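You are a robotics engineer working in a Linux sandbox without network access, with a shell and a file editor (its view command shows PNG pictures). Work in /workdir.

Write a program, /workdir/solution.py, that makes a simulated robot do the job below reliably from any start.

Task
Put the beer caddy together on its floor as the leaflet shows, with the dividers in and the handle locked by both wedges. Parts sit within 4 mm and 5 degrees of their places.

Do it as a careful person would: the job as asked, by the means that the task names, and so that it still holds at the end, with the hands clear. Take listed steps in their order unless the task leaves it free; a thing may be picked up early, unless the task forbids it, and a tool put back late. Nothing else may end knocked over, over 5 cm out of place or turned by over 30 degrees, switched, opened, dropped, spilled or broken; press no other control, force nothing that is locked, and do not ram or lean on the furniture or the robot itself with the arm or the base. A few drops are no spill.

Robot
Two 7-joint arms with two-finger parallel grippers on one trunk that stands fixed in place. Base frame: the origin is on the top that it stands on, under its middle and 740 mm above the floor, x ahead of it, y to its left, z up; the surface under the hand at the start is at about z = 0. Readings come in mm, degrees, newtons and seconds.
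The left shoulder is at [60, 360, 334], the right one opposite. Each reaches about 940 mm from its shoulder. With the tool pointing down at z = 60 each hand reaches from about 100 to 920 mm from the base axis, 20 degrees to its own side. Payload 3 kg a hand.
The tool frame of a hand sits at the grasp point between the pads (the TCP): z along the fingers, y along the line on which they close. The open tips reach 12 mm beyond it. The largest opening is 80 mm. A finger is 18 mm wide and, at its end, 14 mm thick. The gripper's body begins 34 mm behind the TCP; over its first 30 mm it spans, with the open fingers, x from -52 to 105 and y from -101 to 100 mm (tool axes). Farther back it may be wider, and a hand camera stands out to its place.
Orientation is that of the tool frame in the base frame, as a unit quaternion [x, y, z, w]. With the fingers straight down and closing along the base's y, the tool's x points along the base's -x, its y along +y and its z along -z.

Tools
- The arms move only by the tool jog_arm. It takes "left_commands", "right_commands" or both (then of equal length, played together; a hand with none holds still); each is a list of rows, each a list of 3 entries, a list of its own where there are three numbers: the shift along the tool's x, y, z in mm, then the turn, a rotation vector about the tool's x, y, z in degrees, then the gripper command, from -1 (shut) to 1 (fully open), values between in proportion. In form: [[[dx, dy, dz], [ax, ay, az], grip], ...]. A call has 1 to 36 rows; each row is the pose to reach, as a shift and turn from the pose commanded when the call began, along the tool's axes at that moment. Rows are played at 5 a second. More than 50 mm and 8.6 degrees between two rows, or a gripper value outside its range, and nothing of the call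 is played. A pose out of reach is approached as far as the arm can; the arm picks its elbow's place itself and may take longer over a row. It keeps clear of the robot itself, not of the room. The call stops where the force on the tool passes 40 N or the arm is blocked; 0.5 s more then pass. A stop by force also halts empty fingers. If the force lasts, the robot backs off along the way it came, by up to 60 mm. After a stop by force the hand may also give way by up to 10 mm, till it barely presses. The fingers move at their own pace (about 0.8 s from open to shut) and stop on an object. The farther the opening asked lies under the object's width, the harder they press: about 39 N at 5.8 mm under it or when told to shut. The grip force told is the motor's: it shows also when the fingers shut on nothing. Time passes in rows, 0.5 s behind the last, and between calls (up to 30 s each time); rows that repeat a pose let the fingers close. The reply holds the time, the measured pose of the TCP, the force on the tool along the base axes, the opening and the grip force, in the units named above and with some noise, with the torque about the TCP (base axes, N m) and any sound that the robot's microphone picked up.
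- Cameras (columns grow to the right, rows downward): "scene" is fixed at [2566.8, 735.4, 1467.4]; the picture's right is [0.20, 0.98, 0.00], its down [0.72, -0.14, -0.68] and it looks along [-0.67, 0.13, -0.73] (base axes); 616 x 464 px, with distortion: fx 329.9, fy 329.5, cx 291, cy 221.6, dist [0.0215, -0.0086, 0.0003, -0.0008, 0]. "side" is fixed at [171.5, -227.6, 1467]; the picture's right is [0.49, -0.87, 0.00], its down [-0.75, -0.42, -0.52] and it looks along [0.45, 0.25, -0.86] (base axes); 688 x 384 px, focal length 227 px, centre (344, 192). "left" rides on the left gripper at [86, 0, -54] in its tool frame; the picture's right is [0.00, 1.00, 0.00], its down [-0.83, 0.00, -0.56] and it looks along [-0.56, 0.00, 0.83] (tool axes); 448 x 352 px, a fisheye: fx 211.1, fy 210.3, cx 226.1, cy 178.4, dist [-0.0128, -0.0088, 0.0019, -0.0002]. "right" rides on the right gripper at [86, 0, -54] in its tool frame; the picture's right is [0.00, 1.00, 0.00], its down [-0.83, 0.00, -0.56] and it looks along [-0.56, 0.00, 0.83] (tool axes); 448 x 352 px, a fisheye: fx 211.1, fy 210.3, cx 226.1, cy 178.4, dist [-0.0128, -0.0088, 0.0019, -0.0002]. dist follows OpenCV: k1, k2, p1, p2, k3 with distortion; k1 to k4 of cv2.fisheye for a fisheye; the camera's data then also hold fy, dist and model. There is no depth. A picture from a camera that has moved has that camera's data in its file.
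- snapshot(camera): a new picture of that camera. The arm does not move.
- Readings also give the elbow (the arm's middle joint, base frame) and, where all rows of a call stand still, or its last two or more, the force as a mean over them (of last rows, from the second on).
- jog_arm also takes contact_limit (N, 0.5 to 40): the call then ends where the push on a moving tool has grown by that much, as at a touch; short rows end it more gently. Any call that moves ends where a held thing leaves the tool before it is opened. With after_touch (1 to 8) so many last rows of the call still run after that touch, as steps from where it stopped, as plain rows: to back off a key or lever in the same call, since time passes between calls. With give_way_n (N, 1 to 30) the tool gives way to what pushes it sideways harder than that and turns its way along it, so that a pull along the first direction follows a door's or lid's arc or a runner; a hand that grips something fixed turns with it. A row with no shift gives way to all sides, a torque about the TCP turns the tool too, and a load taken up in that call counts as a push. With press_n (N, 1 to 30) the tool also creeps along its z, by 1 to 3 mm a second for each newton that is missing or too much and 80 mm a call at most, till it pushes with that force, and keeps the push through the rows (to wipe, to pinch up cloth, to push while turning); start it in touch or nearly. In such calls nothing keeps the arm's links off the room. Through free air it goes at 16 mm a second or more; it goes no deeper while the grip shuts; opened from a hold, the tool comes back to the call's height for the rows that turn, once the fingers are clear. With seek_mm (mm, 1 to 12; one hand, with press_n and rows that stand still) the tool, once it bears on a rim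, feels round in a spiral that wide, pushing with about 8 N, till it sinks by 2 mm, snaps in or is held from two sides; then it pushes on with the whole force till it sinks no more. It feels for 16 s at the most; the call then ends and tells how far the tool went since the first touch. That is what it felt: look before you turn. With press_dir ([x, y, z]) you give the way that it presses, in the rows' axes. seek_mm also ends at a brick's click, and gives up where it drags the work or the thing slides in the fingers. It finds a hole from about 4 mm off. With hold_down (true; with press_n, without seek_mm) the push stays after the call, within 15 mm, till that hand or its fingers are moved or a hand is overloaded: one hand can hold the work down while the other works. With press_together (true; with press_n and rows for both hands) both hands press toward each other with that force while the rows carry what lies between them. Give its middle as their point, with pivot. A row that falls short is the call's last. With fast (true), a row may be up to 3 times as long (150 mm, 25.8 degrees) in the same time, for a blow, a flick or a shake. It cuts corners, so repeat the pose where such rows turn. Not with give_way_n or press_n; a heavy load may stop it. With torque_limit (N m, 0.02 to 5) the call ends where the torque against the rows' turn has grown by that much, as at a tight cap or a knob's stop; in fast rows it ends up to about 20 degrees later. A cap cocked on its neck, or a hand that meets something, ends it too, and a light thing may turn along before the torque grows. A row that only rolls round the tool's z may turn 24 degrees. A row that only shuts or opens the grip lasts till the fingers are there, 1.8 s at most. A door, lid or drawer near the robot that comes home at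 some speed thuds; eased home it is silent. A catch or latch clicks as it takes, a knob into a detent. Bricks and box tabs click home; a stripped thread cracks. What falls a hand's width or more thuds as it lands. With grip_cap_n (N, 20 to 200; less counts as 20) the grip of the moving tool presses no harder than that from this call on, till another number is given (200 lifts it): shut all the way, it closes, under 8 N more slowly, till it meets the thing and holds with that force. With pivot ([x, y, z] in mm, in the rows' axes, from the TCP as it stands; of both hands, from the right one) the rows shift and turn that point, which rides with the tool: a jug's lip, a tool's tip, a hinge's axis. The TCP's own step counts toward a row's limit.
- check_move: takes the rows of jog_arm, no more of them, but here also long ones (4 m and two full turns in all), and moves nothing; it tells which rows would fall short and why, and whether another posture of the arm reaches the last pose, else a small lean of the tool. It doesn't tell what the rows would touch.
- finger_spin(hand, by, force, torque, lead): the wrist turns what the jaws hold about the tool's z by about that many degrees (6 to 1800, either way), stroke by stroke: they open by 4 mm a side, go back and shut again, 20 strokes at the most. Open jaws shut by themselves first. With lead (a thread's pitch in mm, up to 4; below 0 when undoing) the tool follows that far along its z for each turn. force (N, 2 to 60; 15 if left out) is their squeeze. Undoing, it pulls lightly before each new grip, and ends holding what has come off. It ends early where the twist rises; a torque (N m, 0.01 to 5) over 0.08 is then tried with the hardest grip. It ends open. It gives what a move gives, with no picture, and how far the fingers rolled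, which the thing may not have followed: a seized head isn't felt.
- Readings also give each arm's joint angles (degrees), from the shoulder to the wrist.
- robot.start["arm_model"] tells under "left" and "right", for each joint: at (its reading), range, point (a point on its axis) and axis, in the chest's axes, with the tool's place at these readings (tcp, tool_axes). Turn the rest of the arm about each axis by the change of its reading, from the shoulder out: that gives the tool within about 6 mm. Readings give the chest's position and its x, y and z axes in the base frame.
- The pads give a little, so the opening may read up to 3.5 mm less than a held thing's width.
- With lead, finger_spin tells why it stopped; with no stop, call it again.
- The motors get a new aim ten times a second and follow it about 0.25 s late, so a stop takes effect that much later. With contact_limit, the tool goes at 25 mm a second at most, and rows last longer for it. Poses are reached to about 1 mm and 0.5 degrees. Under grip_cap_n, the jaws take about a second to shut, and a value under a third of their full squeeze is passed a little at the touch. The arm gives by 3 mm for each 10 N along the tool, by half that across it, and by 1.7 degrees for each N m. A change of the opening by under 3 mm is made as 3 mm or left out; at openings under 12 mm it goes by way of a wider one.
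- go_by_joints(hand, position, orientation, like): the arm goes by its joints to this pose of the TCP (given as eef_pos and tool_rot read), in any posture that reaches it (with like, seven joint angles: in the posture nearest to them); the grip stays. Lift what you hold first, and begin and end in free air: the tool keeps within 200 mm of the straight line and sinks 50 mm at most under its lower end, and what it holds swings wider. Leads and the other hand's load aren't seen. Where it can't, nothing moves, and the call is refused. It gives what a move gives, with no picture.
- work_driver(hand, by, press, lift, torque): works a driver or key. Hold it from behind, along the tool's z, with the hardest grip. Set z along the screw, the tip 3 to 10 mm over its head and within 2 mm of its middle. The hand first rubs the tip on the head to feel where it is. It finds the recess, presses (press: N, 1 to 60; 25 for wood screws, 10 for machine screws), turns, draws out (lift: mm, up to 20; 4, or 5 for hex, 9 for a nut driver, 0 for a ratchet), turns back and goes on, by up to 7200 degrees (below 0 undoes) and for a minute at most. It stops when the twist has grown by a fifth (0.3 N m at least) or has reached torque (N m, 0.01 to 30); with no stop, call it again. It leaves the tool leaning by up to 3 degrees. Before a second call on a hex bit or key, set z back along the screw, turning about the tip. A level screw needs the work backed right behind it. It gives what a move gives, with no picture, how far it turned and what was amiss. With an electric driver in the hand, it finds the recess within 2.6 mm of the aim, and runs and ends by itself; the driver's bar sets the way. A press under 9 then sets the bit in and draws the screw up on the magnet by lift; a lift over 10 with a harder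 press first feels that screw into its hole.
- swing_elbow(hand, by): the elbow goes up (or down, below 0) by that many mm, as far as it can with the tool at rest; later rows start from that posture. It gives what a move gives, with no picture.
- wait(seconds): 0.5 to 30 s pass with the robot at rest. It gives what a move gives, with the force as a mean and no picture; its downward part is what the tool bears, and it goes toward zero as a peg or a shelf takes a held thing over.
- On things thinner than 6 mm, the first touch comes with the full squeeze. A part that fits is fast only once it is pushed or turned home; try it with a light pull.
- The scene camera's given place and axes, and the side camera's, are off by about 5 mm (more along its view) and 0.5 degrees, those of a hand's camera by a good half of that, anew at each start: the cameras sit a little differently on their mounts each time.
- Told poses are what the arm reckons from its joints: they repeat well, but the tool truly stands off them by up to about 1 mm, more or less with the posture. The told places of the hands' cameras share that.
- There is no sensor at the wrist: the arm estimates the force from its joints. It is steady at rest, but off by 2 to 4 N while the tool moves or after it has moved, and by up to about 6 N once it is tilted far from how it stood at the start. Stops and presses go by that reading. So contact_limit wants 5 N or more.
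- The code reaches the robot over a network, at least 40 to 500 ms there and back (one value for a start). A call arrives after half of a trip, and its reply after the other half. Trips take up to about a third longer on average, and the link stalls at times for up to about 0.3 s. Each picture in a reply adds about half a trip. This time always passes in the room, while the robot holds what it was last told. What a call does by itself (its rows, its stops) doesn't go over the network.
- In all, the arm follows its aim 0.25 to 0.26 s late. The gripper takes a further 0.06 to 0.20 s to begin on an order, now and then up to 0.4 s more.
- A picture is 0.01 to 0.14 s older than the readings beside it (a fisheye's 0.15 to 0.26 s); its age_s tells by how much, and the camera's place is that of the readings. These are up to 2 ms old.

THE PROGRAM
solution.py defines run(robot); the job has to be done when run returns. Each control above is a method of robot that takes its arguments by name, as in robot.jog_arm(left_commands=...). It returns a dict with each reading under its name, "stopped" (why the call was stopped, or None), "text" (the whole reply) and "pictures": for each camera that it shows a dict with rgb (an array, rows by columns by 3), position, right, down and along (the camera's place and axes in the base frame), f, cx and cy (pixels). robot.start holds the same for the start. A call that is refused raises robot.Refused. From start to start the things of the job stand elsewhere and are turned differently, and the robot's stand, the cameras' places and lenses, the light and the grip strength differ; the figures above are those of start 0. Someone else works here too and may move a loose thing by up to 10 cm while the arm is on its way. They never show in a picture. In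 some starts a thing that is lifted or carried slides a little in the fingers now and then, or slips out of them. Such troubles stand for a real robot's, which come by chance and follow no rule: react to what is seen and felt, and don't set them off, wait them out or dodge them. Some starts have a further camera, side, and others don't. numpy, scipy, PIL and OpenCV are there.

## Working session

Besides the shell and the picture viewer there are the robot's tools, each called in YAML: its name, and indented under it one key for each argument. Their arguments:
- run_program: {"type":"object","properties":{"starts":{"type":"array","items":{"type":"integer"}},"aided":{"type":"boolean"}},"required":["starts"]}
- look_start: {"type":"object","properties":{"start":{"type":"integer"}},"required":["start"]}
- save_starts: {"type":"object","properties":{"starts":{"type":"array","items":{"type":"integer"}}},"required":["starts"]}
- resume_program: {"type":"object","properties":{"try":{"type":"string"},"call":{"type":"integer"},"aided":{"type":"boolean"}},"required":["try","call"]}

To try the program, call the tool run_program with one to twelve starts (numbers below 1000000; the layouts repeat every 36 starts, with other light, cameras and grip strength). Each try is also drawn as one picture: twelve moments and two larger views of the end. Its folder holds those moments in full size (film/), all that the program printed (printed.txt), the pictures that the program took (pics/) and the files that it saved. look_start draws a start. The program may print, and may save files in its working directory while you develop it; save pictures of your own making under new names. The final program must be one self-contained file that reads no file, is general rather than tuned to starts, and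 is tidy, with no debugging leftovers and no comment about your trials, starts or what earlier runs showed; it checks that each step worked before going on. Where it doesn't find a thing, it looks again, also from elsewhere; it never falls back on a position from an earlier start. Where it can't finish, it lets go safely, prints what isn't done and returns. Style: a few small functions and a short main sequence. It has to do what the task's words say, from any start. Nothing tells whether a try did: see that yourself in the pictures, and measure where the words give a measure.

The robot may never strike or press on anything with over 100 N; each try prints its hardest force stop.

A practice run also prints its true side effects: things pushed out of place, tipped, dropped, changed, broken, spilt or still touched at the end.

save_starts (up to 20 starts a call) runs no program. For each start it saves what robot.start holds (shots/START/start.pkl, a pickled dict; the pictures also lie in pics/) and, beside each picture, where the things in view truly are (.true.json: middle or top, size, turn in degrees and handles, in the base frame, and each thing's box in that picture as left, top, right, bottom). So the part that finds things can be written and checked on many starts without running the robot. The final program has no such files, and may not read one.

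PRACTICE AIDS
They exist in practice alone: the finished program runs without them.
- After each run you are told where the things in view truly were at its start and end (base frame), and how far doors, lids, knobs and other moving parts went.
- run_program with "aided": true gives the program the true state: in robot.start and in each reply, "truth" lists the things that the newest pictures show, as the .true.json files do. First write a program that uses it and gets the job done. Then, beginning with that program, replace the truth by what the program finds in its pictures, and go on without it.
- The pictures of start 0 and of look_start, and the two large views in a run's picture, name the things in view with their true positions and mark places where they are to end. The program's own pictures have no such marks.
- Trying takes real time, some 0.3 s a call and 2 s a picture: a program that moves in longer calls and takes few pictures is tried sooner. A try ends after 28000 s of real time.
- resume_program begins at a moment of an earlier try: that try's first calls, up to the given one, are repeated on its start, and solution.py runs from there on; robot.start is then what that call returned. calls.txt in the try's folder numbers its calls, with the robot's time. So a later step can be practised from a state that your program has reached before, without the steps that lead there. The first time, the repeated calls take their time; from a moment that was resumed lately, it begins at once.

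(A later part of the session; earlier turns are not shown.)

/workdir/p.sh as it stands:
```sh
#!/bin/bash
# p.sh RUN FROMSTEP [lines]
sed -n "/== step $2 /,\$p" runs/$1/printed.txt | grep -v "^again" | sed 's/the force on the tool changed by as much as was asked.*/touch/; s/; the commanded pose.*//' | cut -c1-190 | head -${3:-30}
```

```bash
cd /workdir; python dg.py '019_*' | sed 's/stopped in row [0-9]* ([a-z]* hand): the held thing left the tool; the comman*/LEFT/g; s/RR*/R/g'; ./p.sh 019_start16 8 16; ./p.sh 019_start54 8 16
```

```text
019_start16 [3@190] R [4@253] R [5@315] #361t lag1.9sw[11, -2] [6@370] lag0.8sw[10, -1] lag0.7sw[9, -1] lag0.4sw[9, 0] [7@427] R [8@488] lag3.8 lag4.8 lag3.9 lag4.8 #539t lag3.9 lag4.1 #551t lag4.8 #557t lag4.1 #563t lag4.7 #569t lag4.6 !!the part does not go in hand0.68[3,1,-6,0,-4,0] lag4.9 #610t lag6.3 lag4.1 lag4.9 lag4.6 #634 the left forearm leant on something, up to 16 N #635 the left forearm leant on something, up to 16 N hand0.4[-3,0,2,0,-2,0] lag10.1 #638 the left forearm leant on something, up to 16 N #640t lag8.3 #646t lag9.1 #652t lag9.0 #658t lag9.3 !!the part does not go in hand0.44[13,-1,-3,0,-1,0] R hand0.51[-4,1,0,0,0,0] placed0.12[2,0,0,0,0,0] !!there is no room to push the part home !!no long divider is in sight !!no long divider is in sight !!Stopped because no long divider is in si
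019_start17 [2@143] #178t [3@187] R [4@245] R [5@307] R #356t [6@365] R [8@484] lag4.8 lag4.4 lag4.9 #529t lag4.7 #535t lag4.8 #541t lag4.9 #547t lag3.4 lag4.7 #559t lag5.1 lag3.3 !!the part does not go in R lag7.1 lag5.7 lag6.6 #644 the left forearm leant on something, up to 33 N #645 the left forearm leant on something, up to 34 N lag12.0 #648 the left forearm leant on something, up to 34 N #650 the left forearm leant on something, up to 27 N #651 the left forearm leant on something, up to 27 N lag10.0 #654 the left forearm leant on something, up to 27 N #656 the left forearm leant on something, up to 29 N #657 the left forearm leant on something, up to 29 N lag8.9 #660 the left forearm leant on something, up to 29 N #662 the left forearm leant on something, up to 10 N lag0.8sw[0, -8] #667 the left forearm leant on something, up to 16 N #668 the left forearm leant on something, up to 12 N lag6.6sw[0, -9] #671 the left forearm leant on something, up to 12 N #673 the left forearm leant on something, up to 21 N #674 the left forearm leant on something, up to 16 N lag6.9sw[-1, -12] #677 the left forearm leant on something, up to 16 N #678 the left forearm leant on something, up to 9 N #679 the left forearm leant on something, up to 20 N #680 the left forearm leant on something, up to 24 N lag6.9sw[-2, -15] #683 the left forearm leant on something, up to 19 N #684 the left forearm leant on something, up to 6 N #685 the left forearm leant on something, up to 27 N #686 the left forearm leant on something, up to 21 N lag11.1 #689 the left forearm leant on something, up to 20 N #690 the left forearm leant on something, up to 7 N !!the part does not go in hand0.25[-10,0,-2,0,10,0] R lag3.4 lag3.8 lag5.1 [9@793] lag4.7 #832t lag34.4 [11@901] lag-1.4sw[8, 9] lag-0.2sw[12, 10] lag0.8sw[9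, 8] centre 4.2 [6.6 0.0] slid [ 0.8 1.5 -0.1] 0.0 centre -0.0 [-1.1 -8.3] slid [-0.9 -1.0 1.2] 0.0 centre -0.7 [-1.7 0.0] [12@985] #1007t lag7.1 #1013t lag6.9 #1019t lag6.9 placed0.39[0,0,0,0,0,0] #1043t pressed [-1.8 0.5 3.4] -0.2 centre -0.7 [-1.1 0.0] [13@1050] #1090t pressed [0.8 1.0 3.2] 0.0 centre -0.7 [-1.1 0.6]
019_start19 [2@145] #180t [3@189] R [4@248] R [5@310] R [8@482] !!the part is no longer where it was seen lag0.7sw[8, 1] lag1.5sw[8, 0] lag1.0sw[8, 0] #547t lag1.2sw[8, 0] [11@651] lag1.4sw[8, -2] lag-1.3sw[9, -2] centre 1.4 [0.6 1.7] [12@703] #725t lag6.1 #731t lag6.5 #737t lag5.1 #761t pressed [-0.6 0.8 1.3] -0.5 centre 0.7 [-2.2 1.1] [13@768] #807t pressed [1.2 1.0 3.0] -0.3 centre 1.4 [-1.7 0.6]
019_start22 [-1@52] #60 LEFT !!the part slipped out of the fingers [2@180] #215t [3@224] R [4@282] R [5@344] R #370 the right wrist leant on something, up to 39 N stopped (right hand): t !!the right arm was stopped on its way #371 the right wrist leant on something, up to 13 N #372 the right wrist leant on something, up to 17 N stopped (right hand): t !!the right arm was stopped on its way #373 the right wrist leant on something, up to 9 N #374 the right wrist leant on something, up to 12 N [6@423] #432 stopped (right hand): the held thing left the tool; the commanded pose !!the part slipped out of the fingers [7@515] !!the part is no longer where it was seen !!the part is no longer where it was seen !!the part is no longer where it was seen !!the part is no longer where it was seen !!the part is no longer where it was seen !!Stopped because the part is no longer wh
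019_start54 [0@72] lag4.1 #104t lag4.1 #110t lag4.8 #116t lag5.1 lag4.8 #128t lag5.5 #134t lag5.1 #140t lag5.7 lag4.8 lag5.1 !!the part does not go in lag4.5 lag4.6 #189t lag4.9 #195t lag5.2 #201t lag5.2 #207t lag5.1 #213t lag4.9 #219t lag5.3 #225t lag5.4 lag5.0 !!the part does not go in [2@304] #340t [3@349] R #402t lag6.6 [5@475] R !!there is no clear way for the left arm !!there is no clear way for the left arm !!there is no clear way for the left arm !!there is no clear way for the left arm [7@631] #641 LEFT !!the part slipped out of the fingers R [8@728] placed0.12[1,1,0,0,0,0] !!there is no room to push the part home !!no long divider is in sight !!no long divider is in sight !!no long divider is in sight !!no long divider is in sight !!Stopped because no long divider is in si
019_start62 [2@142] hand0.32[1,0,-17,0,2,0] [3@192] R #247t [4@256] R [5@314] R [7@432] R [8@493] hand0.48[0,0,-6,0,-3,0] lag18.4 lag18.5 lag18.9 lag24.6 lag22.6 lag17.8 lag22.1 lag34.3 lag18.5 lag18.2 !!the part does not go in hand0.33[2,0,-10,0,-5,0] R [11@759] R hand0.28[8,0,-14,0,5,0] R hand0.65[-13,0,0,0,0,0] lag14.1 lag0.9sw[8, 0] !!the part does not go in hand0.66[1,0,-5,0,3,0] R hand0.28[-3,0,-9,0,4,0] #928t lag8.8sw[10, 10] #934t lag9.3sw[10, 9] #940t lag9.6sw[10, 9] lag2.5sw[17, 1] #952t lag9.5sw[10, 9] #958t lag9.2sw[10, 9] #964t lag9.6sw[10, 9] #970t lag9.0sw[10, 9] lag3.0sw[17, 12] #982t lag9.2sw[10, 9] !!the part does not go in !!there is no clear way for the right arm !!there is no clear way for the right arm !!there is no clear way for the right arm !!Stopped because there is no clear way fo
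== step 8 long divider call 488 clock 861.9 cpu 243
[0.73, 0.71, 0.7] pick left [ 230.1 -119.1   51.7] moved [  -0.3    5.4    0.0    0.0    1.8 -180.0]
width 4.5 force [0.0 0.4 0.2]
in hand 0.74 [ 0.2  0.6  0.3 -0.0  0.5 -0.0]
[0.43, 0.28, 0.24] in hand 0.62 [-0.5 -0.2  0.3  0.0 -0.5 -0.0]
stop [  0.0   0.0 130.0] nudge [0.0 0.0 0.0] True [-1.4  0.9 -0.9] lag 0.9 sway [3.3 0.6] off [-0.5 -0.5  0.1 -0.0 -0.5  0.1]
[0.64, 0.55, 0.46] in hand 0.64 [ 0.0 -0.1  1.4  0.0  0.0  0.1]
stop [ 0.0  0.0 14.0] nudge [0.0 0.0 0.0] True [-0.5  1.7 -0.4] lag 2.2 sway [2.7 0.0] off [ 0.3  0.2  1.7 -0.1 -0.3  0.0]
[0.47, 0.4, 0.38] in hand 0.61 [ 0.2 -0.3  2.5  0.0 -0.2  0.0]
stop [2.0 0.0 5.5] nudge [0.0 0.0 0.0] True [0.5 0.1 0.5] lag 3.8 sway [2.2 0.0] off [ 0.5 -0.4  3.1 -0.0 -0.4  0.0]
[0.48, 0.45, 0.44] in hand 0.61 [ 0.1  0.3  0.9 -0.0 -0.2 -0.0]
stop [2.0 0.0 5.5] nudge [0.0 0.0 0.0] True [-2.2 -0.3  4.2] lag 4.8 sway [1.7 0.0] off [ 0.5 -0.4  3.7 -0.1 -0.6 -0.1]
[0.41, 0.39, 0.36] in hand 0.52 [-0.3 -0.3 -0.2  0.0  1.2  0.0]
stop [2.0 0.0 5.5] nudge [0.0 0.5 0.0] True [-2.0  1.9  6.6] lag 3.9 sway [1.1 0.0] off [-0.2 -0.9  2.7 -0.0  0.7  0.0]
[0.39, 0.29, 0.23] in hand 0.42 [ 0.5 -0.0 -0.3 -0.0  1.7 -0.0]
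stop [2.0 0.0 5.5] nudge [ 0.0 -0.5  0.0] True [-2.8  1.5  3.8] lag 4.8 sway [0.6 0.0] off [-0.2 -0.7  1.6  0.1  1.9  0.0]
== step 8 long divider call 728 clock 1304.5 cpu 424
[0.46, 0.44, 0.28] pick left [ 222.5 -219.4   51.9] moved [-0.5 -4.5  0.1  0.1 -0.0  0.1]
width 4.6 force [3.9 0.0 1.5]
[0.7, 0.7, 0.68] in hand 0.7 [-0.2 -0.1 -0.3  0.0 -0.5  0.0]
[0.53, 0.35, 0.33] in hand 0.53 [-0.1 -0.0 -0.3  0.0  0.2 -0.0]
stop [  0.0   0.0 130.0] nudge [0.0 0.0 0.0] True [-1.9 -0.6 -1.2] lag -0.4 sway [-0.6 -1.7] off [-0.1 -0.2 -0.6 -0.1  0.1  0.2]
[0.4, 0.37, 0.32] in hand 0.45 [ 0.3  0.1  0.1 -0.0  0.5  0.0]
stop [ 0.0  0.0 14.0] nudge [0.0 0.0 0.0] True [-1.4  0.1  0.4] lag 0.6 sway [-0.6 -1.7] off [0.4 0.5 0.3 0.2 0.1 0.2]
[0.53, 0.31, 0.25] in hand 0.52 [ 0.7 -0.1  0.3  0.0 -0.2  0.0]
stop [2.0 0.0 5.5] nudge [0.0 0.0 0.0] True [-1.2 -1.2  0.3] lag 0.9 sway [-0.6 -1.7] off [ 0.1  0.4  0.7  0.2 -0.1  0.2]
[0.62, 0.56, 0.3] in hand 0.62 [-0.3 -0.2 -0.1 -0.0 -0.0 -0.0]
stop [ 0.0  0.0 -0.5] nudge [0.0 0.0 0.0] True [-0.1 -0.5  3.2] lag 1.2 sway [-0.6 -1.7] off [-0.1 -0.1  1.0 -0.1  0.1  0.1]
placed [ 0.8  0.9 -0.3 -0.2 -0.2 -0.3] 0.12 [-0.6 -0.6]
TROUBLE there is no room to push the part home
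[0.16, 0.16, 0.16] [0.1] TROUBLE no long divider is in sight
[0.12, 0.07, 0.07] [0.13, 0.12, 0.12] TROUBLE no long divider is in sight
```

```bash
cd /workdir && ls && wc -l src/*.py && cat src/a_geometry.py
```

```text
build.py
cam.py
dev.py
dg.py
ed.py
f2.sh
fake.py
lg.py
lib0.py
mont.py
p.sh
pics
rect.py
runs
shots
solution.py
src
start0
t_18.py
t_18b.py
t_b.py
t_b2.py
t_b3.py
t_ba.py
t_c.py
t_cl.py
t_col.py
t_diag.py
t_fake.py
t_fit.py
t_g.py
t_h.py
t_h2.py
t_kin.py
t_l.py
t_leaf.py
t_m.py
t_m2.py
t_me.py
t_p.py
t_pk.py
t_plan.py
t_pole.py
t_r.py
t_r2.py
t_ref.py
t_s.py
t_s2.py
t_search.py
t_sh.py
t_show.py
t_sl.py
t_st.py
t_v.py
t_views.py
t_w.py
t_x.py
t_z.py
tmp
tr.py
tr2.py
  237 src/a_geometry.py
   89 src/b_kinematics.py
  279 src/c_vision.py
  249 src/d_arms.py
  133 src/e_plan.py
  392 src/f_job.py
   15 src/g_main.py
   48 src/x_dev.py
   49 src/x_test1.py
 1491 total
"""Builds the slotted beer caddy with two arms, in the order of its leaflet.

Parts are found and measured by fitting their outlines to the hand cameras' pictures.
One hand carries a part while the other one watches it go in. Units are mm and degrees.
"""
from collections import namedtuple
from contextlib import suppress
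from functools import cache, cached_property
from itertools import product

import cv2
import numpy as np
from scipy.ndimage import distance_transform_edt, gaussian_filter, gaussian_filter1d
from scipy.sparse.csgraph import dijkstra
from scipy.spatial.distance import cdist
from scipy.spatial.transform import Rotation


class Trouble(Exception):
    """A step did not work."""


# ---------------------------------------------------------------- poses (4 x 4 matrices)

def frame(x=0.0, y=0.0, z=0.0, rx=0.0, ry=0.0, rz=0.0):
    """A shift, then turns about z, y and x; arrays give a stack of poses."""
    values = np.stack(np.broadcast_arrays(x, y, z, rx, ry, rz), -1).astype(float)
    return rigid(Rotation.from_euler("xyz", values[..., 3:], degrees=True).as_matrix(), values[..., :3])


def rigid(axes, place):
    pose = np.zeros(np.shape(place)[:-1] + (4, 4))
    pose[..., :3, :3], pose[..., :3, 3], pose[..., 3, 3] = axes, place, 1
    return pose


def from_step(step):
    """The pose for a shift and a rotation vector."""
    step = np.array(step, float)
    return rigid(Rotation.from_rotvec(step[..., 3:], degrees=True).as_matrix(), step[..., :3])


def to_step(start, end):
    """The shift and rotation vector from one pose to another, in the axes of the first."""
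    change = inv(start) @ end
    turn = Rotation.from_matrix(change[..., :3, :3]).as_rotvec(degrees=True)
    return np.concatenate([change[..., :3, 3], turn], -1)


def apart(start, end):
    """The distance and the angle between poses."""
    step = to_step(start, end)
    return norm(step[..., :3]), norm(step[..., 3:])


def between(start, end, mm, degrees):
    """Poses on the straight way to end, at most that far from each other."""
    distance, angle = apart(start, end)
    count = int(max(1, np.ceil(distance / mm), np.ceil(angle / degrees)))
    return start @ from_step(np.arange(1, count + 1)[:, None] / count * to_step(start, end))


def combinations(*values):
    """Every combination of the values, as one array for each."""
    return np.array(list(product(*values))).T


def inv(pose):
    return np.linalg.inv(pose)


def norm(vectors):
    return np.sqrt(np.einsum("...k,...k", vectors, vectors))


def unit(vectors):
    return vectors / (norm(vectors)[..., None] + 1e-12)


def turned(pose, vectors):
    return vectors @ np.swapaxes(pose[..., :3, :3], -1, -2)


def placed(pose, points):
    return turned(pose, points) + pose[..., None, :3, 3]


# ---------------------------------------------------------------- shapes

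HALF_TURNS = frame(rx=[0, 0, 180, 180], rz=[0, 180, 0, 180])
FLIP = HALF_TURNS[1]


class Shape:
    """A board: a counter-clockwise outline, drawn out along one axis, with holes and grooves."""
    CELL, RIM, GROOVE, EASED = 0.25, 12, 6, 0.22

    def __init__(self, outline, thickness, axis=1, holes=(), grooves=()):
        self.outline, self.half = np.array(outline, float), thickness / 2
        self.holes = [np.array(hole, float)[::-1] for hole in holes]
        self.grooves = [np.array(groove, float)[::-1] for groove in grooves]
        self.axes = np.eye(3)[[k for k in range(3) if k != axis] + [axis]]
        self.low = np.r_[self.outline.min(0), -self.half] @ self.axes
        self.high = np.r_[self.outline.max(0), self.half] @ self.axes
        self.corner = self.outline.min(0) - self.RIM
        self.solid_map = self.distance_map([self.outline] + self.holes)
        self.groove_map = self.distance_map(self.grooves) if grooves else None
        self.points, self.along, self.face, self.side, self.across = self.edge_samples()
        self.core = self.points - 4 * self.side - 2 * self.face
        self.skin = self.skin_samples()
        self.twins = np.array([turn for turn in HALF_TURNS if self.alike(turn)])

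    def alike(self, turn):
        return self.distance(placed(turn, self.points)).max() < 1

    def distance_map(self, polygons):
        size = ((np.ptp(self.outline, axis=0) + 2 * self.RIM) / self.CELL).astype(int)
        mask = np.zeros(size[::-1], np.uint8)
        cv2.fillPoly(mask, [np.round((p - self.corner) / self.CELL).astype(np.int32) for p in polygons], 1)
        outside, inside = (cv2.distanceTransform(m, cv2.DIST_L2, 5) for m in (1 - mask, mask))
        return (outside - np.maximum(inside - 1, 0)) * self.CELL

    def distance(self, points):
        """Signed distance from the surface, below zero inside."""
        local = points @ self.axes.T
        cell = (local[..., :2] - self.corner) / self.CELL
        within = np.clip(cell, 0, np.array(self.solid_map.shape[::-1]) - 1)
        column, row = np.moveaxis(np.round(within).astype(int), -1, 0)
        flat = self.solid_map[row, column] + norm(cell - within) * self.CELL
        deep = np.abs(local[..., 2]) - self.half
        distance = np.where((flat > 0) & (deep > 0), np.hypot(flat, deep), np.maximum(flat, deep))
        if self.groove_map is None:
            return distance
        return np.maximum(distance, np.minimum(-self.groove_map[row, column], local[..., 2] - self.half + self.GROOVE))

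    def edge_samples(self):
        """Points on the convex edges: direction, both faces' normals and the way across the narrow face."""
        rings = [(p, (1, -1), 2 * self.half) for p in [self.outline] + self.holes]
        rings += [(p, (1,), self.GROOVE) for p in self.grooves]
        up, rows = np.array([0, 0, 1.0]), []
        for polygon, signs, depth in rings:
            corners = np.c_[polygon, np.zeros(len(polygon))]
            for before, a, b in zip(np.roll(corners, 1, 0), corners, np.roll(corners, -1, 0)):
                along, last = unit(b - a), unit(a - before)
                out, count = np.cross(along, up), int(round(norm(b - a) ** 0.8 / 2.2 - 0.6))
                for k, sign in product(range(count), signs):
                    point = a + (b - a) * (k + 0.75) / (count + 0.5) + sign * self.half * up
                    rows.append((point, along, sign * up, out, -sign * depth * up))
                if np.cross(last, along)[2] > 0.6 and len(signs) == 2:
                    rows += [(a + k * (self.half - 2) * up, up, np.cross(last, up), out, 0 * up) for k in (-0.6, -0.2, 0.2, 0.6)]
        rows = np.array(rows) @ self.axes
        rows[:, 0] -= self.EASED * (rows[:, 2] + rows[:, 3])
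        real = self.distance(rows[:, 0] - 0.5 * (rows[:, 2] + rows[:, 3])) < 0
        return rows[real].transpose(1, 0, 2)

    def skin_samples(self):
        """Points all over the surface, so close along the edges that no board passes between them unnoticed."""
        rim = np.concatenate([np.linspace(a, b, int(norm(b - a) / 8) + 1, endpoint=False)
                              for a, b in zip(self.outline, np.roll(self.outline, -1, 0))])
        grid = combinations(*map(np.arange, self.outline.min(0), self.outline.max(0), (16, 16))).T
        grid = grid[self.distance(grid @ self.axes[:2]) < -2]
        layers = [(np.r_[rim, grid], level) for level in (-self.half, self.half)]
        layers += [(np.r_[self.outline, rim[k % 4::4]], level)
                   for k, level in enumerate(np.linspace(-self.half, self.half, int(self.half / 4) + 2)[1:-1])]
        return np.concatenate([flat @ self.axes[:2] + level * self.axes[2] for flat, level in layers])


def box(u0, u1, v0, v1, bevel=0.0):
    if not bevel:
        return [(u0, v0), (u1, v0), (u1, v1), (u0, v1)]
    return [(u0, v0 + bevel), (u0 + bevel, v0), (u1 - bevel, v0), (u1, v0 + bevel),
            (u1, v1 - bevel), (u1 - bevel, v1), (u0 + bevel, v1), (u0, v1 - bevel)]


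def mirrored(half):
    """A whole outline from its right half, listed from the bottom up."""
    return list(half) + [(-u, v) for u, v in half[::-1]]


FLOOR = Shape(box(-128, 128, -83, 83), 18, axis=2, grooves=[box(-97.9, 97.9, -2.9, 2.9)],
              holes=[box(u - 6.4, u + 6.4, v - 15.4, v + 15.4) for u in (-108, 108) for v in (-36, 36)])
PANEL = Shape([(-83, -125), (-51, -125), (-51, -140), (-49, -142), (-23, -142), (-21, -140), (-21, -125),
               (21, -125), (21, -140), (23, -142), (49, -142), (51, -140), (51, -125), (83, -125),
               (83, -10), (79.8, 20), (66.5, 68), (56.5, 93), (43.2, 116.5), (30.5, 129.5), (10, 141), (2, 142),
               (-7, 141), (-25.5, 130), (-31, 122), (-33.5, 104), (-32, 97), (-26, 87), (-14, 77), (5, 72), (9, 67),
               (12.3, 55), (11.3, 45), (4, 35.5), (-7, 24), (-39, 8.2), (-78, -5.8), (-83, -9)], 12,
              holes=[box(-10.5, 10.5, 100, 119)], grooves=[box(u - 5, u + 5, -150, 150) for u in (-71.5, 71.5)])
SLAT = Shape(mirrored([(79.5, -14), (86.5, -19), (105, -19), (107.3, -16.5),
                       (107.3, 16.5), (105, 19), (86.5, 19), (79.5, 14)]), 9)
LONG = Shape(mirrored([(95.5, -48), (97.5, -46), (97.5, 46), (95.5, 48), (38.5, 48), (36.9, 46), (36.9, 3),
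                       (31.1, 3), (31.1, 46), (29.5, 48)]), 5)
SHORT = Shape(mirrored([(2.9, 0), (2.9, -43), (4.5, -45), (64, -45), (66, -43), (66, 43), (64, 45)]), 5)
HANDLE = Shape(box(-140.8, 140.8, -10, 10, 3.5), 18, axis=2, holes=[box(u - 7.8, u + 7.8, -4.5, 4.5) for u in (-120.8, 120.8)])
WEDGE = Shape([(-10.5, -31), (-9.5, -32), (-3.6, -32), (2.6, -0.3), (10.5, -0.3), (10.5, 27.3), (5.8, 32), (-10.5, 32)], 8)
LEAFLET = Shape(box(-210, 210, -148.5, 148.5), 3)
LEAFLET.core = np.array([(153, 0, 40), (70, 0, 45), (-35, 0, 40), (-150, 0, 45), (-55, 0, -90), (-153, 0, -85)])

FINGER = Shape([(0, -8), (10, -22), (10, -36), (27, -36), (27, -20), (15, 0), (14, 12), (0, 12)], 20, axis=0)
PALM = Shape([(-31, -108), (31, -108), (26, -70), (21, -40), (17, -34), (-17, -34), (-21, -40), (-26, -70)], 204)
BLOCK = Shape(box(-53, -20, -84, -42), 38)
WRIST = Shape(box(-50, 50, -250, -108), 100)
CAMERA = Shape([(30, -98), (92, -85), (111, -67), (98, -48), (79, -58), (76, -70), (30, -88)], 26)


class Body:
    """A shape at a pose in the base frame."""

    def __init__(self, shape, pose):
        self.shape, self.pose = shape, pose

    @property
    def place(self):
        return self.pose[:3, 3]

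    @property
    def skin(self):
        return placed(self.pose, self.shape.skin)

    def distance(self, points):
        return self.shape.distance((points - self.place) @ self.pose[:3, :3])

    def hides(self, eye, points, margin):
        """Which of the points cannot be seen from the eye because of this body."""
        start = (points - self.place) @ self.pose[:3, :3]
        way = (eye - points) @ self.pose[:3, :3] + 1e-9
        a, b = (self.shape.low - margin - start) / way, (self.shape.high + margin - start) / way
        enter, leave = np.minimum(a, b).max(1).clip(0), np.maximum(a, b).min(1).clip(None, 1)
        hidden = enter < leave
        steps = np.linspace(enter[hidden], leave[hidden], 22)[1:-1, :, None]
        hidden[hidden] = (self.shape.distance(start[hidden] + steps * way[hidden]) < margin).any(0)
        return hidden


def hand_bodies(tool, opening):
    fingers = [Body(FINGER, tool @ frame(rz=turn) @ frame(y=opening / 2)) for turn in (0, 180)]
    return fingers + [Body(shape, tool) for shape in (PALM, BLOCK, CAMERA)]
```

```bash
cd /workdir && cat src/b_kinematics.py src/c_vision.py
```

```text
# ---------------------------------------------------------------- kinematics

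class Chain:
    """One arm's joints, from the model that the robot tells."""

    def __init__(self, start, side):
        model = start["arm_model"][side]
        chest = rigid(np.array(start["chest axes"]).T, start["chest position"])
        self.at = np.array(model["at"])
        self.low, self.high = np.array(model["range"]).T
        self.points = placed(chest, np.array(model["point"]))
        self.axes = unit(turned(chest, np.array(model["axis"])))
        axes = Rotation.from_matrix(np.array(model["tool_axes"]).T).as_matrix()
        self.tool = chest @ rigid(axes, model["tcp"])
        self.shoulder, self.mirror = self.points[0], np.sign(self.axes[0, 2])
        self.low[3] = STRETCHED

    def forward(self, joints):
        """Tool poses, joint points and joint axes for rows of joint angles."""
        pose, points, axes = np.tile(np.eye(4), (len(joints), 1, 1)), [], []
        for point, axis, change in zip(self.points, self.axes, (joints - self.at).T):
            points.append(pose[:, :3, :3] @ point + pose[:, :3, 3])
            axes.append(pose[:, :3, :3] @ axis)
            turn = Rotation.from_rotvec(change[:, None] * axis, degrees=True).as_matrix()
            pose = pose @ rigid(turn, point - turn @ point)
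        return pose @ self.tool, np.stack(points, 1), np.stack(axes, 1)

    def solve(self, tools, seeds, spare=5):
        """Joint angles near the seeds that give the tool poses, and where that worked."""
        joints = np.array(np.broadcast_to(seeds, (len(tools), 7)), float)
        open_rows = np.arange(len(tools))
        for _ in range(40):
            tool, points, axes = self.forward(joints[open_rows])
            turn = Rotation.from_matrix(tools[open_rows, :3, :3] @ tool[:, :3, :3].transpose(0, 2, 1)).as_rotvec()
            error = np.c_[(tools[open_rows, :3, 3] - tool[:, :3, 3]) / 300, turn]
            rates = np.concatenate([np.cross(axes, tool[:, None, :3, 3] - points) / 300, axes], 2)
            rates *= np.where(self.spare(joints[open_rows]) > spare + 0.01, 1, 0.2)[..., None]
            gain = np.linalg.solve(rates.transpose(0, 2, 1) @ rates + 5e-4 * np.eye(6), error[..., None])
            step = np.degrees(rates @ gain)[..., 0]
            step *= np.minimum(1, 25 / (np.abs(step).max(1, keepdims=True) + 1e-9))
            joints[open_rows] = np.clip(joints[open_rows] + step, self.low + spare, self.high - spare)
            open_rows = open_rows[norm(error) > 1e-3]
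            if not len(open_rows):
                break
        return joints, ~np.isin(np.arange(len(tools)), open_rows)

    def spare(self, joints):
        return np.minimum(joints - self.low, self.high - joints)

    def postures(self, tools, swings=(0,)):
        """Elbow-up postures for the tool poses: the poses' numbers and the joint angles."""
        wrist = tools[:, :3, 3] - 207 * tools[:, :3, 2] - self.shoulder
        heading = np.degrees(np.arctan2(wrist[:, 1], wrist[:, 0]))
        index, swing, roll = np.reshape(np.meshgrid(np.arange(len(tools)), swings, (-140, 40)), (3, -1))
        seeds = np.tile([0.0, 15, 0, 100, 0, 70, 0], (len(index), 1))
        seeds[:, 0], seeds[:, 2], seeds[:, 6] = self.mirror * (heading[index] + swing), -self.mirror * swing, roll
        joints, solved = self.solve(tools[index], seeds)
        return index[solved], joints[solved]

    def strain(self, joints):
        """How awkward postures are: near the joints' ends or with a twisted arm."""
        return (np.clip(1 - self.spare(joints) / 30, 0, 1) ** 2).sum(1) + ((joints[:, [2, 4]] / 120) ** 2).sum(1)

    def balls(self, joints):
        """Centres and radii of balls that cover the arm from the shoulder to the hand."""
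        tool, points, axes = self.forward(joints)
        elbow, wrist, bulge = points[:, 3], points[:, 5], self.mirror * axes[:, 5]
        back = axes[:, 4] * np.sign(((elbow - wrist) * axes[:, 4]).sum(1, keepdims=True))
        balls = [(wrist + a * back + b * bulge, r) for a, b, r in FOREARM]
        balls += [(elbow + b * axes[:, 3], 62) for b in (-45, 45)]
        balls += [(self.shoulder + b * axes[:, 1], 60) for b in (-70, 0, 70)]
        balls += [(self.shoulder + k * (points[:, 2] - self.shoulder), 68) for k in (0.3, 0.6, 0.9)]
        balls += [(tool[:, :3] @ (*centre, 1), r) for *centre, r in FLANGE]
        return np.stack([centre for centre, _ in balls], 1), np.array([r for _, r in balls])

    def distance(self, postures, points, radii=0):
        """For each row of points or balls: its least distance from this arm in any of the postures."""
        centres, sizes = self.balls(postures)
        distances = cdist(points.reshape(-1, 3), centres.reshape(-1, 3)) - np.tile(sizes, len(postures))
        return (distances.min(1).reshape(points.shape[:2]) - radii).min(1)


STRETCHED = 30
FOREARM = [(0, -14, 52), (0, 20, 52), (0, 52, 53), (0, 80, 53), (45, 70, 52), (90, 58, 52), (140, 40, 54),
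           (190, 15, 56), (250, 0, 58), (320, 0, 58), (384, 0, 58)]
FLANGE = [(0, 0, -h, 46) for h in (128, 155, 185, 215, 250)] + [(0, y, -124, 27) for y in (-68, 68)]

SWEEP = np.array([12, 12, 10, 8, 5, 6, 3])


# ---------------------------------------------------------------- pictures

DARK = (LONG, SHORT, WEDGE)


class Mount:
    """How a hand camera sits off its told place."""

    def __init__(self):
        self.pose = np.eye(4)


class View:
    """A fisheye picture, with the hands as they stood when it was taken."""
    STEP = 0.25

    def __init__(self, picture, mount, hands):
        axes = Rotation.from_matrix(np.array([picture[key] for key in ("right", "down", "along")]).T)
        self.pose, self.mount = rigid(axes.as_matrix(), picture["position"]), mount
        self.told = self.pose
        self.hands = [body for body in hands if body.distance(self.pose[:3, 3]) > 8]
        self.focal, self.centre = np.array([picture["f"], picture["fy"]]), np.array([picture["cx"], picture["cy"]])
        self.bend = np.r_[1, picture["dist"]][::-1]
        self.image = (picture["rgb"].astype(np.float32) / 255) ** 2

    @property
    def camera(self):
        return self.pose @ self.mount.pose

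    def project(self, points):
        local = (points - self.camera[:3, 3]) @ self.camera[:3, :3]
        off = np.hypot(local[..., :1], local[..., 1:2]) + 1e-9
        angle = np.minimum(np.arctan2(off, local[..., 2:]), 1.5)
        return self.centre + self.focal * local[..., :2] * (angle * np.polyval(self.bend, angle ** 2) / off)

    def shows(self, pixels):
        size = np.array(self.image.shape[1::-1])
        return ((pixels > 4) & (pixels < size - 5)).all(-1) & (norm(pixels - size / 2) < size[0] / 2 - 12)

    def sees(self, points, others):
        seen = self.shows(self.project(points))
        for body, margin in [(body, 1.5) for body in self.hands] + [(body, -0.2) for body in others]:
            seen[seen] = ~body.hides(self.camera[:3, 3], points[seen], margin)
        return seen

    def edges(self, body, scene):
        """The numbers of the body's edge points that are in sight."""
        shape, eye = body.shape, self.camera[:3, 3]
        points = placed(body.pose, shape.points)
        sight = unit(eye - points)
        face, side = ((turned(body.pose, normals) * sight).sum(1) for normals in (shape.face, shape.side))
        pixels, across = self.crossings(points, turned(body.pose, shape.along))
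        width = np.abs(((self.project(placed(body.pose, shape.points + shape.across)) - pixels) * across).sum(1))
        seen = (np.maximum(face, side) > 0) & ((np.minimum(face, side) < 0) | (width > 3) | (width == 0))
        seen &= (np.hypot(face, side) > 0.3) & above_rack(points)
        lifted = points + 0.6 * turned(body.pose, shape.face + shape.side)
        seen[seen] = self.sees(lifted[seen], {*scene, body})
        return np.flatnonzero(seen)

    def crossings(self, points, along):
        """The pixels of edge points, and the directions across the edges there."""
        pixels = self.project(points)
        return pixels, unit(self.project(points + 0.1 * along) - pixels)[..., ::-1] * (1, -1)

    def measure(self, body, index, reach):
        """Edge points, how moving them moves their pixels, how far off the picture's edges lie and how sharp they are."""
        points = placed(body.pose, body.shape.points[index])
        pixels, across = self.crossings(points, turned(body.pose, body.shape.along[index]))
        steps = np.arange(-2 * reach - 2, 2 * reach + 2.01, self.STEP)
        line = pixels[:, None] + steps[:, None] * across[:, None]
        strips = [(line + k * across[:, None, ::-1] * (1, -1)).astype(np.float32) for k in (-1.5, -0.5, 0.5, 1.5)]
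        profile = np.mean([cv2.remap(self.image, strip, None, cv2.INTER_LINEAR) for strip in strips], 0)
        slope = norm(gaussian_filter1d(profile, 0.6 / self.STEP, axis=1, order=1, mode="nearest")) / self.STEP
        level = np.sqrt(gaussian_filter1d(norm(profile), 1 / self.STEP, axis=1, mode="nearest") + 1e-3)
        sharp = slope / (2 * level * (level + 0.25))
        before, here, after = slope[:, :-2], slope[:, 1:-1], slope[:, 2:]
        merit = ((here > before) & (here >= after)) * sharp[:, 1:-1] / (1 + (steps[1:-1] / reach) ** 2) ** 2
        best = np.arange(len(points)), merit.argmax(1)
        fraction = (after - before)[best] / (2 * np.maximum((2 * here - before - after)[best], 1e-6))
        rates = np.stack([((self.project(points + 0.1 * axis) - pixels) * across).sum(1) for axis in np.eye(3)], 1) / 0.1
        return points, rates, steps[1:-1][best[1]] + fraction.clip(-1, 1) * self.STEP, sharp[:, 1:-1][best]

    @cached_property
    def covered(self):
        """The pixels that show a hand or nothing."""
        mask = (~self.shows(np.mgrid[:self.image.shape[1], :self.image.shape[0]].T)).astype(np.uint8, order="C")
        for pixels in (self.project(body.skin) for body in self.hands):
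            if self.shows(pixels).any():
                cv2.fillConvexPoly(mask, cv2.convexHull(pixels[self.shows(pixels)].astype(np.int32)), 1)
        return cv2.dilate(mask, np.ones((5, 5))) > 0

    @cached_property
    def off_wood(self):
        """Per pixel: the angle to the nearest colour of any wood, and of dark red wood."""
        red, green, blue = np.moveaxis(np.log(cv2.GaussianBlur(self.image, (0, 0), 0.8) + 0.004) / 2, -1, 0)
        grey = ~self.covered & (red - blue <= np.percentile((red - blue)[~self.covered], 15))
        ruddy, yellow = (tint - np.median(tint[grey]) for tint in (red - green, green - blue))
        warm = (ruddy + yellow > 0.2 - 0.1 * np.exp(2 * red)) & (ruddy > 0)
        masks = (warm | (red > -0.05), warm & (ruddy > 0.1 + 0.45 * yellow))
        return [cv2.distanceTransform(cv2.medianBlur(np.uint8(~mask), 3), cv2.DIST_L2, 3) / self.focal[0] for mask in masks]

    @cached_property
    def grain(self):
        """Per pixel: how clear an edge runs there and its doubled direction, as a complex number."""
        colour = np.log(cv2.GaussianBlur(self.image, (0, 0), 0.8) + 0.02) / 2
        slope = np.gradient(colour, axis=1) + 1j * np.gradient(colour, axis=0)
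        tensor = gaussian_filter((slope ** 2).mean(2), 1.2)
        return tensor / np.sqrt(np.abs(tensor) * (np.abs(tensor) + 0.07 ** 2) + 1e-12) * ~self.covered

    def at(self, layer, pixels):
        column, row = np.moveaxis(np.clip(pixels + 0.5, 0, np.array(layer.shape[1::-1]) - 1).astype(int), -1, 0)
        return layer[row, column]


def above_rack(points):
    """Which of a part's points are too high to be hidden by a rack on the table."""
    heights = points[:, 2]
    return (heights > min(heights.max() / 2, 33)) | (heights.min() > 10)


def thinned(items, count):
    return items[np.random.default_rng(0).permutation(len(items))[:count]]


def leverage(pose, points, rates):
    """How the pixels move with a shift and turn of the pose that carries the points."""
    return np.c_[rates @ pose[:3, :3], np.radians(np.cross(points - pose[:3, 3], rates)) @ pose[:3, :3]]


def fit(views, bodies, scene, loose, reaches=(3, 2, 1.5, 1, 1)):
    """Shifts the loose bodies, views and mounts, each within its six spreads, till the outlines match the pictures."""
    sights = [(view, body, index) for view, body in product(views, bodies) if len(index := view.edges(body, scene))]
    first, spread = np.array([thing.pose for thing in loose]), np.concatenate(list(loose.values()))
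    columns = {thing: slice(6 * k, 6 * k + 6) for k, thing in enumerate(loose)}
    for reach in reaches if sights else ():
        rows = []
        for view, body, index in sights:
            points, rates, offsets, sharp = view.measure(body, index, reach)
            block = np.zeros((len(index), len(spread)))
            for thing, pose, sign in ((body, body.pose, 1), (view, view.pose, -1), (view.mount, view.camera, -1)):
                if thing in loose:
                    block[:, columns[thing]] = sign * leverage(pose, points, rates)
            rows.append((block, offsets, np.clip(sharp / 0.12, 0, 1) ** 2 / 0.3))
        block, offsets, trust = (np.concatenate(part) for part in zip(*rows))
        moved, step = to_step(first, np.array([thing.pose for thing in loose])).ravel(), np.zeros(len(spread))
        for scale in (reach, 0.6 * reach, 0.4 * reach, 0.4 * reach):
            weighted = block.T * trust / (1 + ((offsets - block @ step) / scale) ** 2) ** 1.5
            step = np.linalg.solve(weighted @ block + np.diag(spread ** -2.0), weighted @ offsets - moved / spread ** 2)
        for thing in loose:
            thing.pose = thing.pose @ from_step(step[columns[thing]])


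def readings(body, views, scene):
    """What the views measure along the body's outline, in one array for each quantity."""
    found = [view.measure(body, index, 1) for view in views if len(index := view.edges(body, scene))]
    return [np.concatenate(part) for part in zip((np.zeros((0, 3)), np.zeros((0, 3)), [], []), *found)]


def support(body, views, scene):
    """The share of the body's outline that the pictures bear out."""
    _, _, offsets, sharp = readings(body, views, scene)
    return ((np.abs(offsets) < 0.8) & (sharp > 0.035)).sum() / (len(sharp) + 3 * len(views) + 1)


def settle_on(body, poses, views, scene):
    """Gives the body the pose of a row that the pictures bear out best, in doubt the first; edges count by how far they move."""
    change = poses[-1] @ inv(poses[0]) - np.eye(4)
    change /= norm(placed(change, body.skin)).max()
    scores = -0.25 * norm(placed(poses - poses[0], body.shape.skin)).max(1).clip(0, 10)
    for k, pose in enumerate(poses):
        points, rates, offsets, sharp = readings(Body(body.shape, pose), views, set(scene) - {body})
        scores[k] += (placed(change, points) * unit(rates)).sum(1) ** 2 @ (np.exp(-offsets ** 2) * np.minimum(sharp / 0.1, 1) - 0.2)
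    body.pose = poses[scores.argmax()]


def likeness(shape, poses, views, index):
    """For many poses: how well the edge points of these numbers fall on edges of the pictures."""
    points = placed(poses, shape.points[index])
    total, count = np.zeros(len(poses)), np.full(len(poses), len(index) / 2)
    for view in views:
        face, side = ((turned(poses, normals[index]) * (view.camera[:3, 3] - points)).sum(2) > 0
                      for normals in (shape.face, shape.side))
        pixels, across = view.crossings(points, turned(poses, shape.along[index]))
        seen = (face != side) & ~view.at(view.covered, pixels)
        total += (seen * (view.at(view.grain, pixels) * (across @ (1, -1j)) ** 2).real.clip(0) ** 2).sum(1)
        count += seen.sum(1)
    return total / count


class Search:
    """Looks for parts that rest on the table, so far along x and y from a centre."""
    CELL = 4

    def __init__(self, views, centre, reach):
        steps = [np.arange(-half - 180, half + 181, self.CELL) for half in reach]
        grid = np.stack(np.meshgrid(*steps, [0], indexing="ij"), -1)[:, :, 0]
        self.views, self.area, self.grid = views, (np.abs(grid[..., :2]) < reach).all(2), grid + (*centre[:2], 0)

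    @cache
    def wood(self, level, dark):
        """For a layer of space: 1 where it looks like wood from all sides, -1 where it doesn't, 0 where unseen."""
        points, votes = self.grid + (0, 0, level * self.CELL), 0
        for view in self.views:
            pixels = view.project(points)
            near = [view.at(off, pixels) * norm(points - view.camera[:3, 3]) < self.CELL for off in view.off_wood]
            votes += np.select([near[dark], near[0]], [1, -1.2], -3.5) * ~view.at(view.covered, pixels)
        return np.sign(votes).astype(np.int8)

    def places(self, shape, stance):
        """Poses at which the shape covers only wood colour, with other colours nearby."""
        core, found, dark = placed(stance, shape.core), [], shape in DARK
        core = thinned(core[above_rack(core)], 24)
        layer = self.wood(round(core[:, 2].min() / self.CELL), dark)
        near = [distance_transform_edt(layer != kind) * self.CELL < 20 + np.ptp(core[:, 0]) / 2 for kind in (1, -1)]
        spots = np.argwhere(self.area & near[0] & near[1])
        span = 180 if shape.alike(inv(stance) @ frame(rz=180) @ stance) else 360
        for yaw in np.arange(0, span, min(15, 300 // norm(core[:, :2]).max() + 1)):
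            left, unseen = spots, np.zeros(len(spots))
            for i, j, level in np.round(placed(frame(rz=yaw), core) / self.CELL).astype(int):
                unseen += np.array([1, 0, 9])[self.wood(level, dark)[left[:, 0] + i, left[:, 1] + j]]
                left, unseen = left[unseen < 9], unseen[unseen < 9]
            found += list(frame(*self.grid[tuple(left.T)].T, rz=yaw) @ stance) if len(left) else []
        return np.reshape(found, (-1, 4, 4))

    def find(self, shape, stances, scene, count):
        poses = ranked(shape, np.concatenate([self.places(shape, stance) for stance in stances]), self.views, 16)
        found = []
        while len(found) < count:
            for body in found[-1:] or scene:
                poses = poses[clear_of(body, shape, poses, 24 if shape is WEDGE else 8)]
            body = best_match(shape, poses[:600], self.views, scene + found, resting(shape), look_alikes(shape))
            if not body:
                break
            found.append(body)
        return found


def look_alikes(shape):
    """Changes of a resting part's pose that are easily overlooked."""
    return [FLIP, *frame(y=(4, -4)), *(frame(z=(4, -4)) if shape is SLAT else ())]


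def resting(shape):
    """How far a thing on the table may be off a pose that is nearly right."""
    return (5, 5, 3, 2, 1, 4) if shape in (LEAFLET, PANEL) else (5, 5, 0.2 if shape in DARK else 1, 0.05, 0.05, 4)


def clear_of(body, shape, poses, margin):
    """At which poses the shape does not share its room with the body."""
    return (body.distance(placed(poses, thinned(shape.core, 16))) < margin).sum(1) < 3


def ranked(shape, poses, views, count):
    """The poses, the likeliest first, judged by so many edge points."""
    if not len(poses):
        return poses
    index = thinned(np.flatnonzero(above_rack(placed(poses[0], shape.points))), count)
    scores = [likeness(shape, some, views, index) for some in np.array_split(poses, len(poses) // 1000 + 1)]
    return poses[np.argsort(-np.concatenate(scores))]


def best_match(shape, poses, views, scene, spread, changes=(), least=0.5):
    """The body that the pictures bear out best, fitted from the likeliest poses and with those changes, or None."""
    def attempt(pose, reaches):
        body = Body(shape, pose)
        fit(views, [body], scene, {body: spread}, reaches)
        shares[body] = support(body, views, scene) * all(clear_of(other, shape, body.pose[None], 0) for other in scene)

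    poses, shares = ranked(shape, poses, views, 80), {None: least}
    while len(poses) and len(shares) < 6 and max(shares.values()) < 0.8:
        attempt(poses[0], (3, 2, 1.5, 1))
        poses = poses[Body(shape, poses[0]).distance(placed(poses, thinned(shape.skin, 40))).max(1) > 7]
    if body := max(shares, key=shares.get):
        for change in changes:
            attempt(body.pose @ change, (1.5, 1, 1))
    print(np.sort(list(shares.values())[1:])[::-1][:3].round(2).tolist(), end=' ')
    return max(shares, key=shares.get)
```

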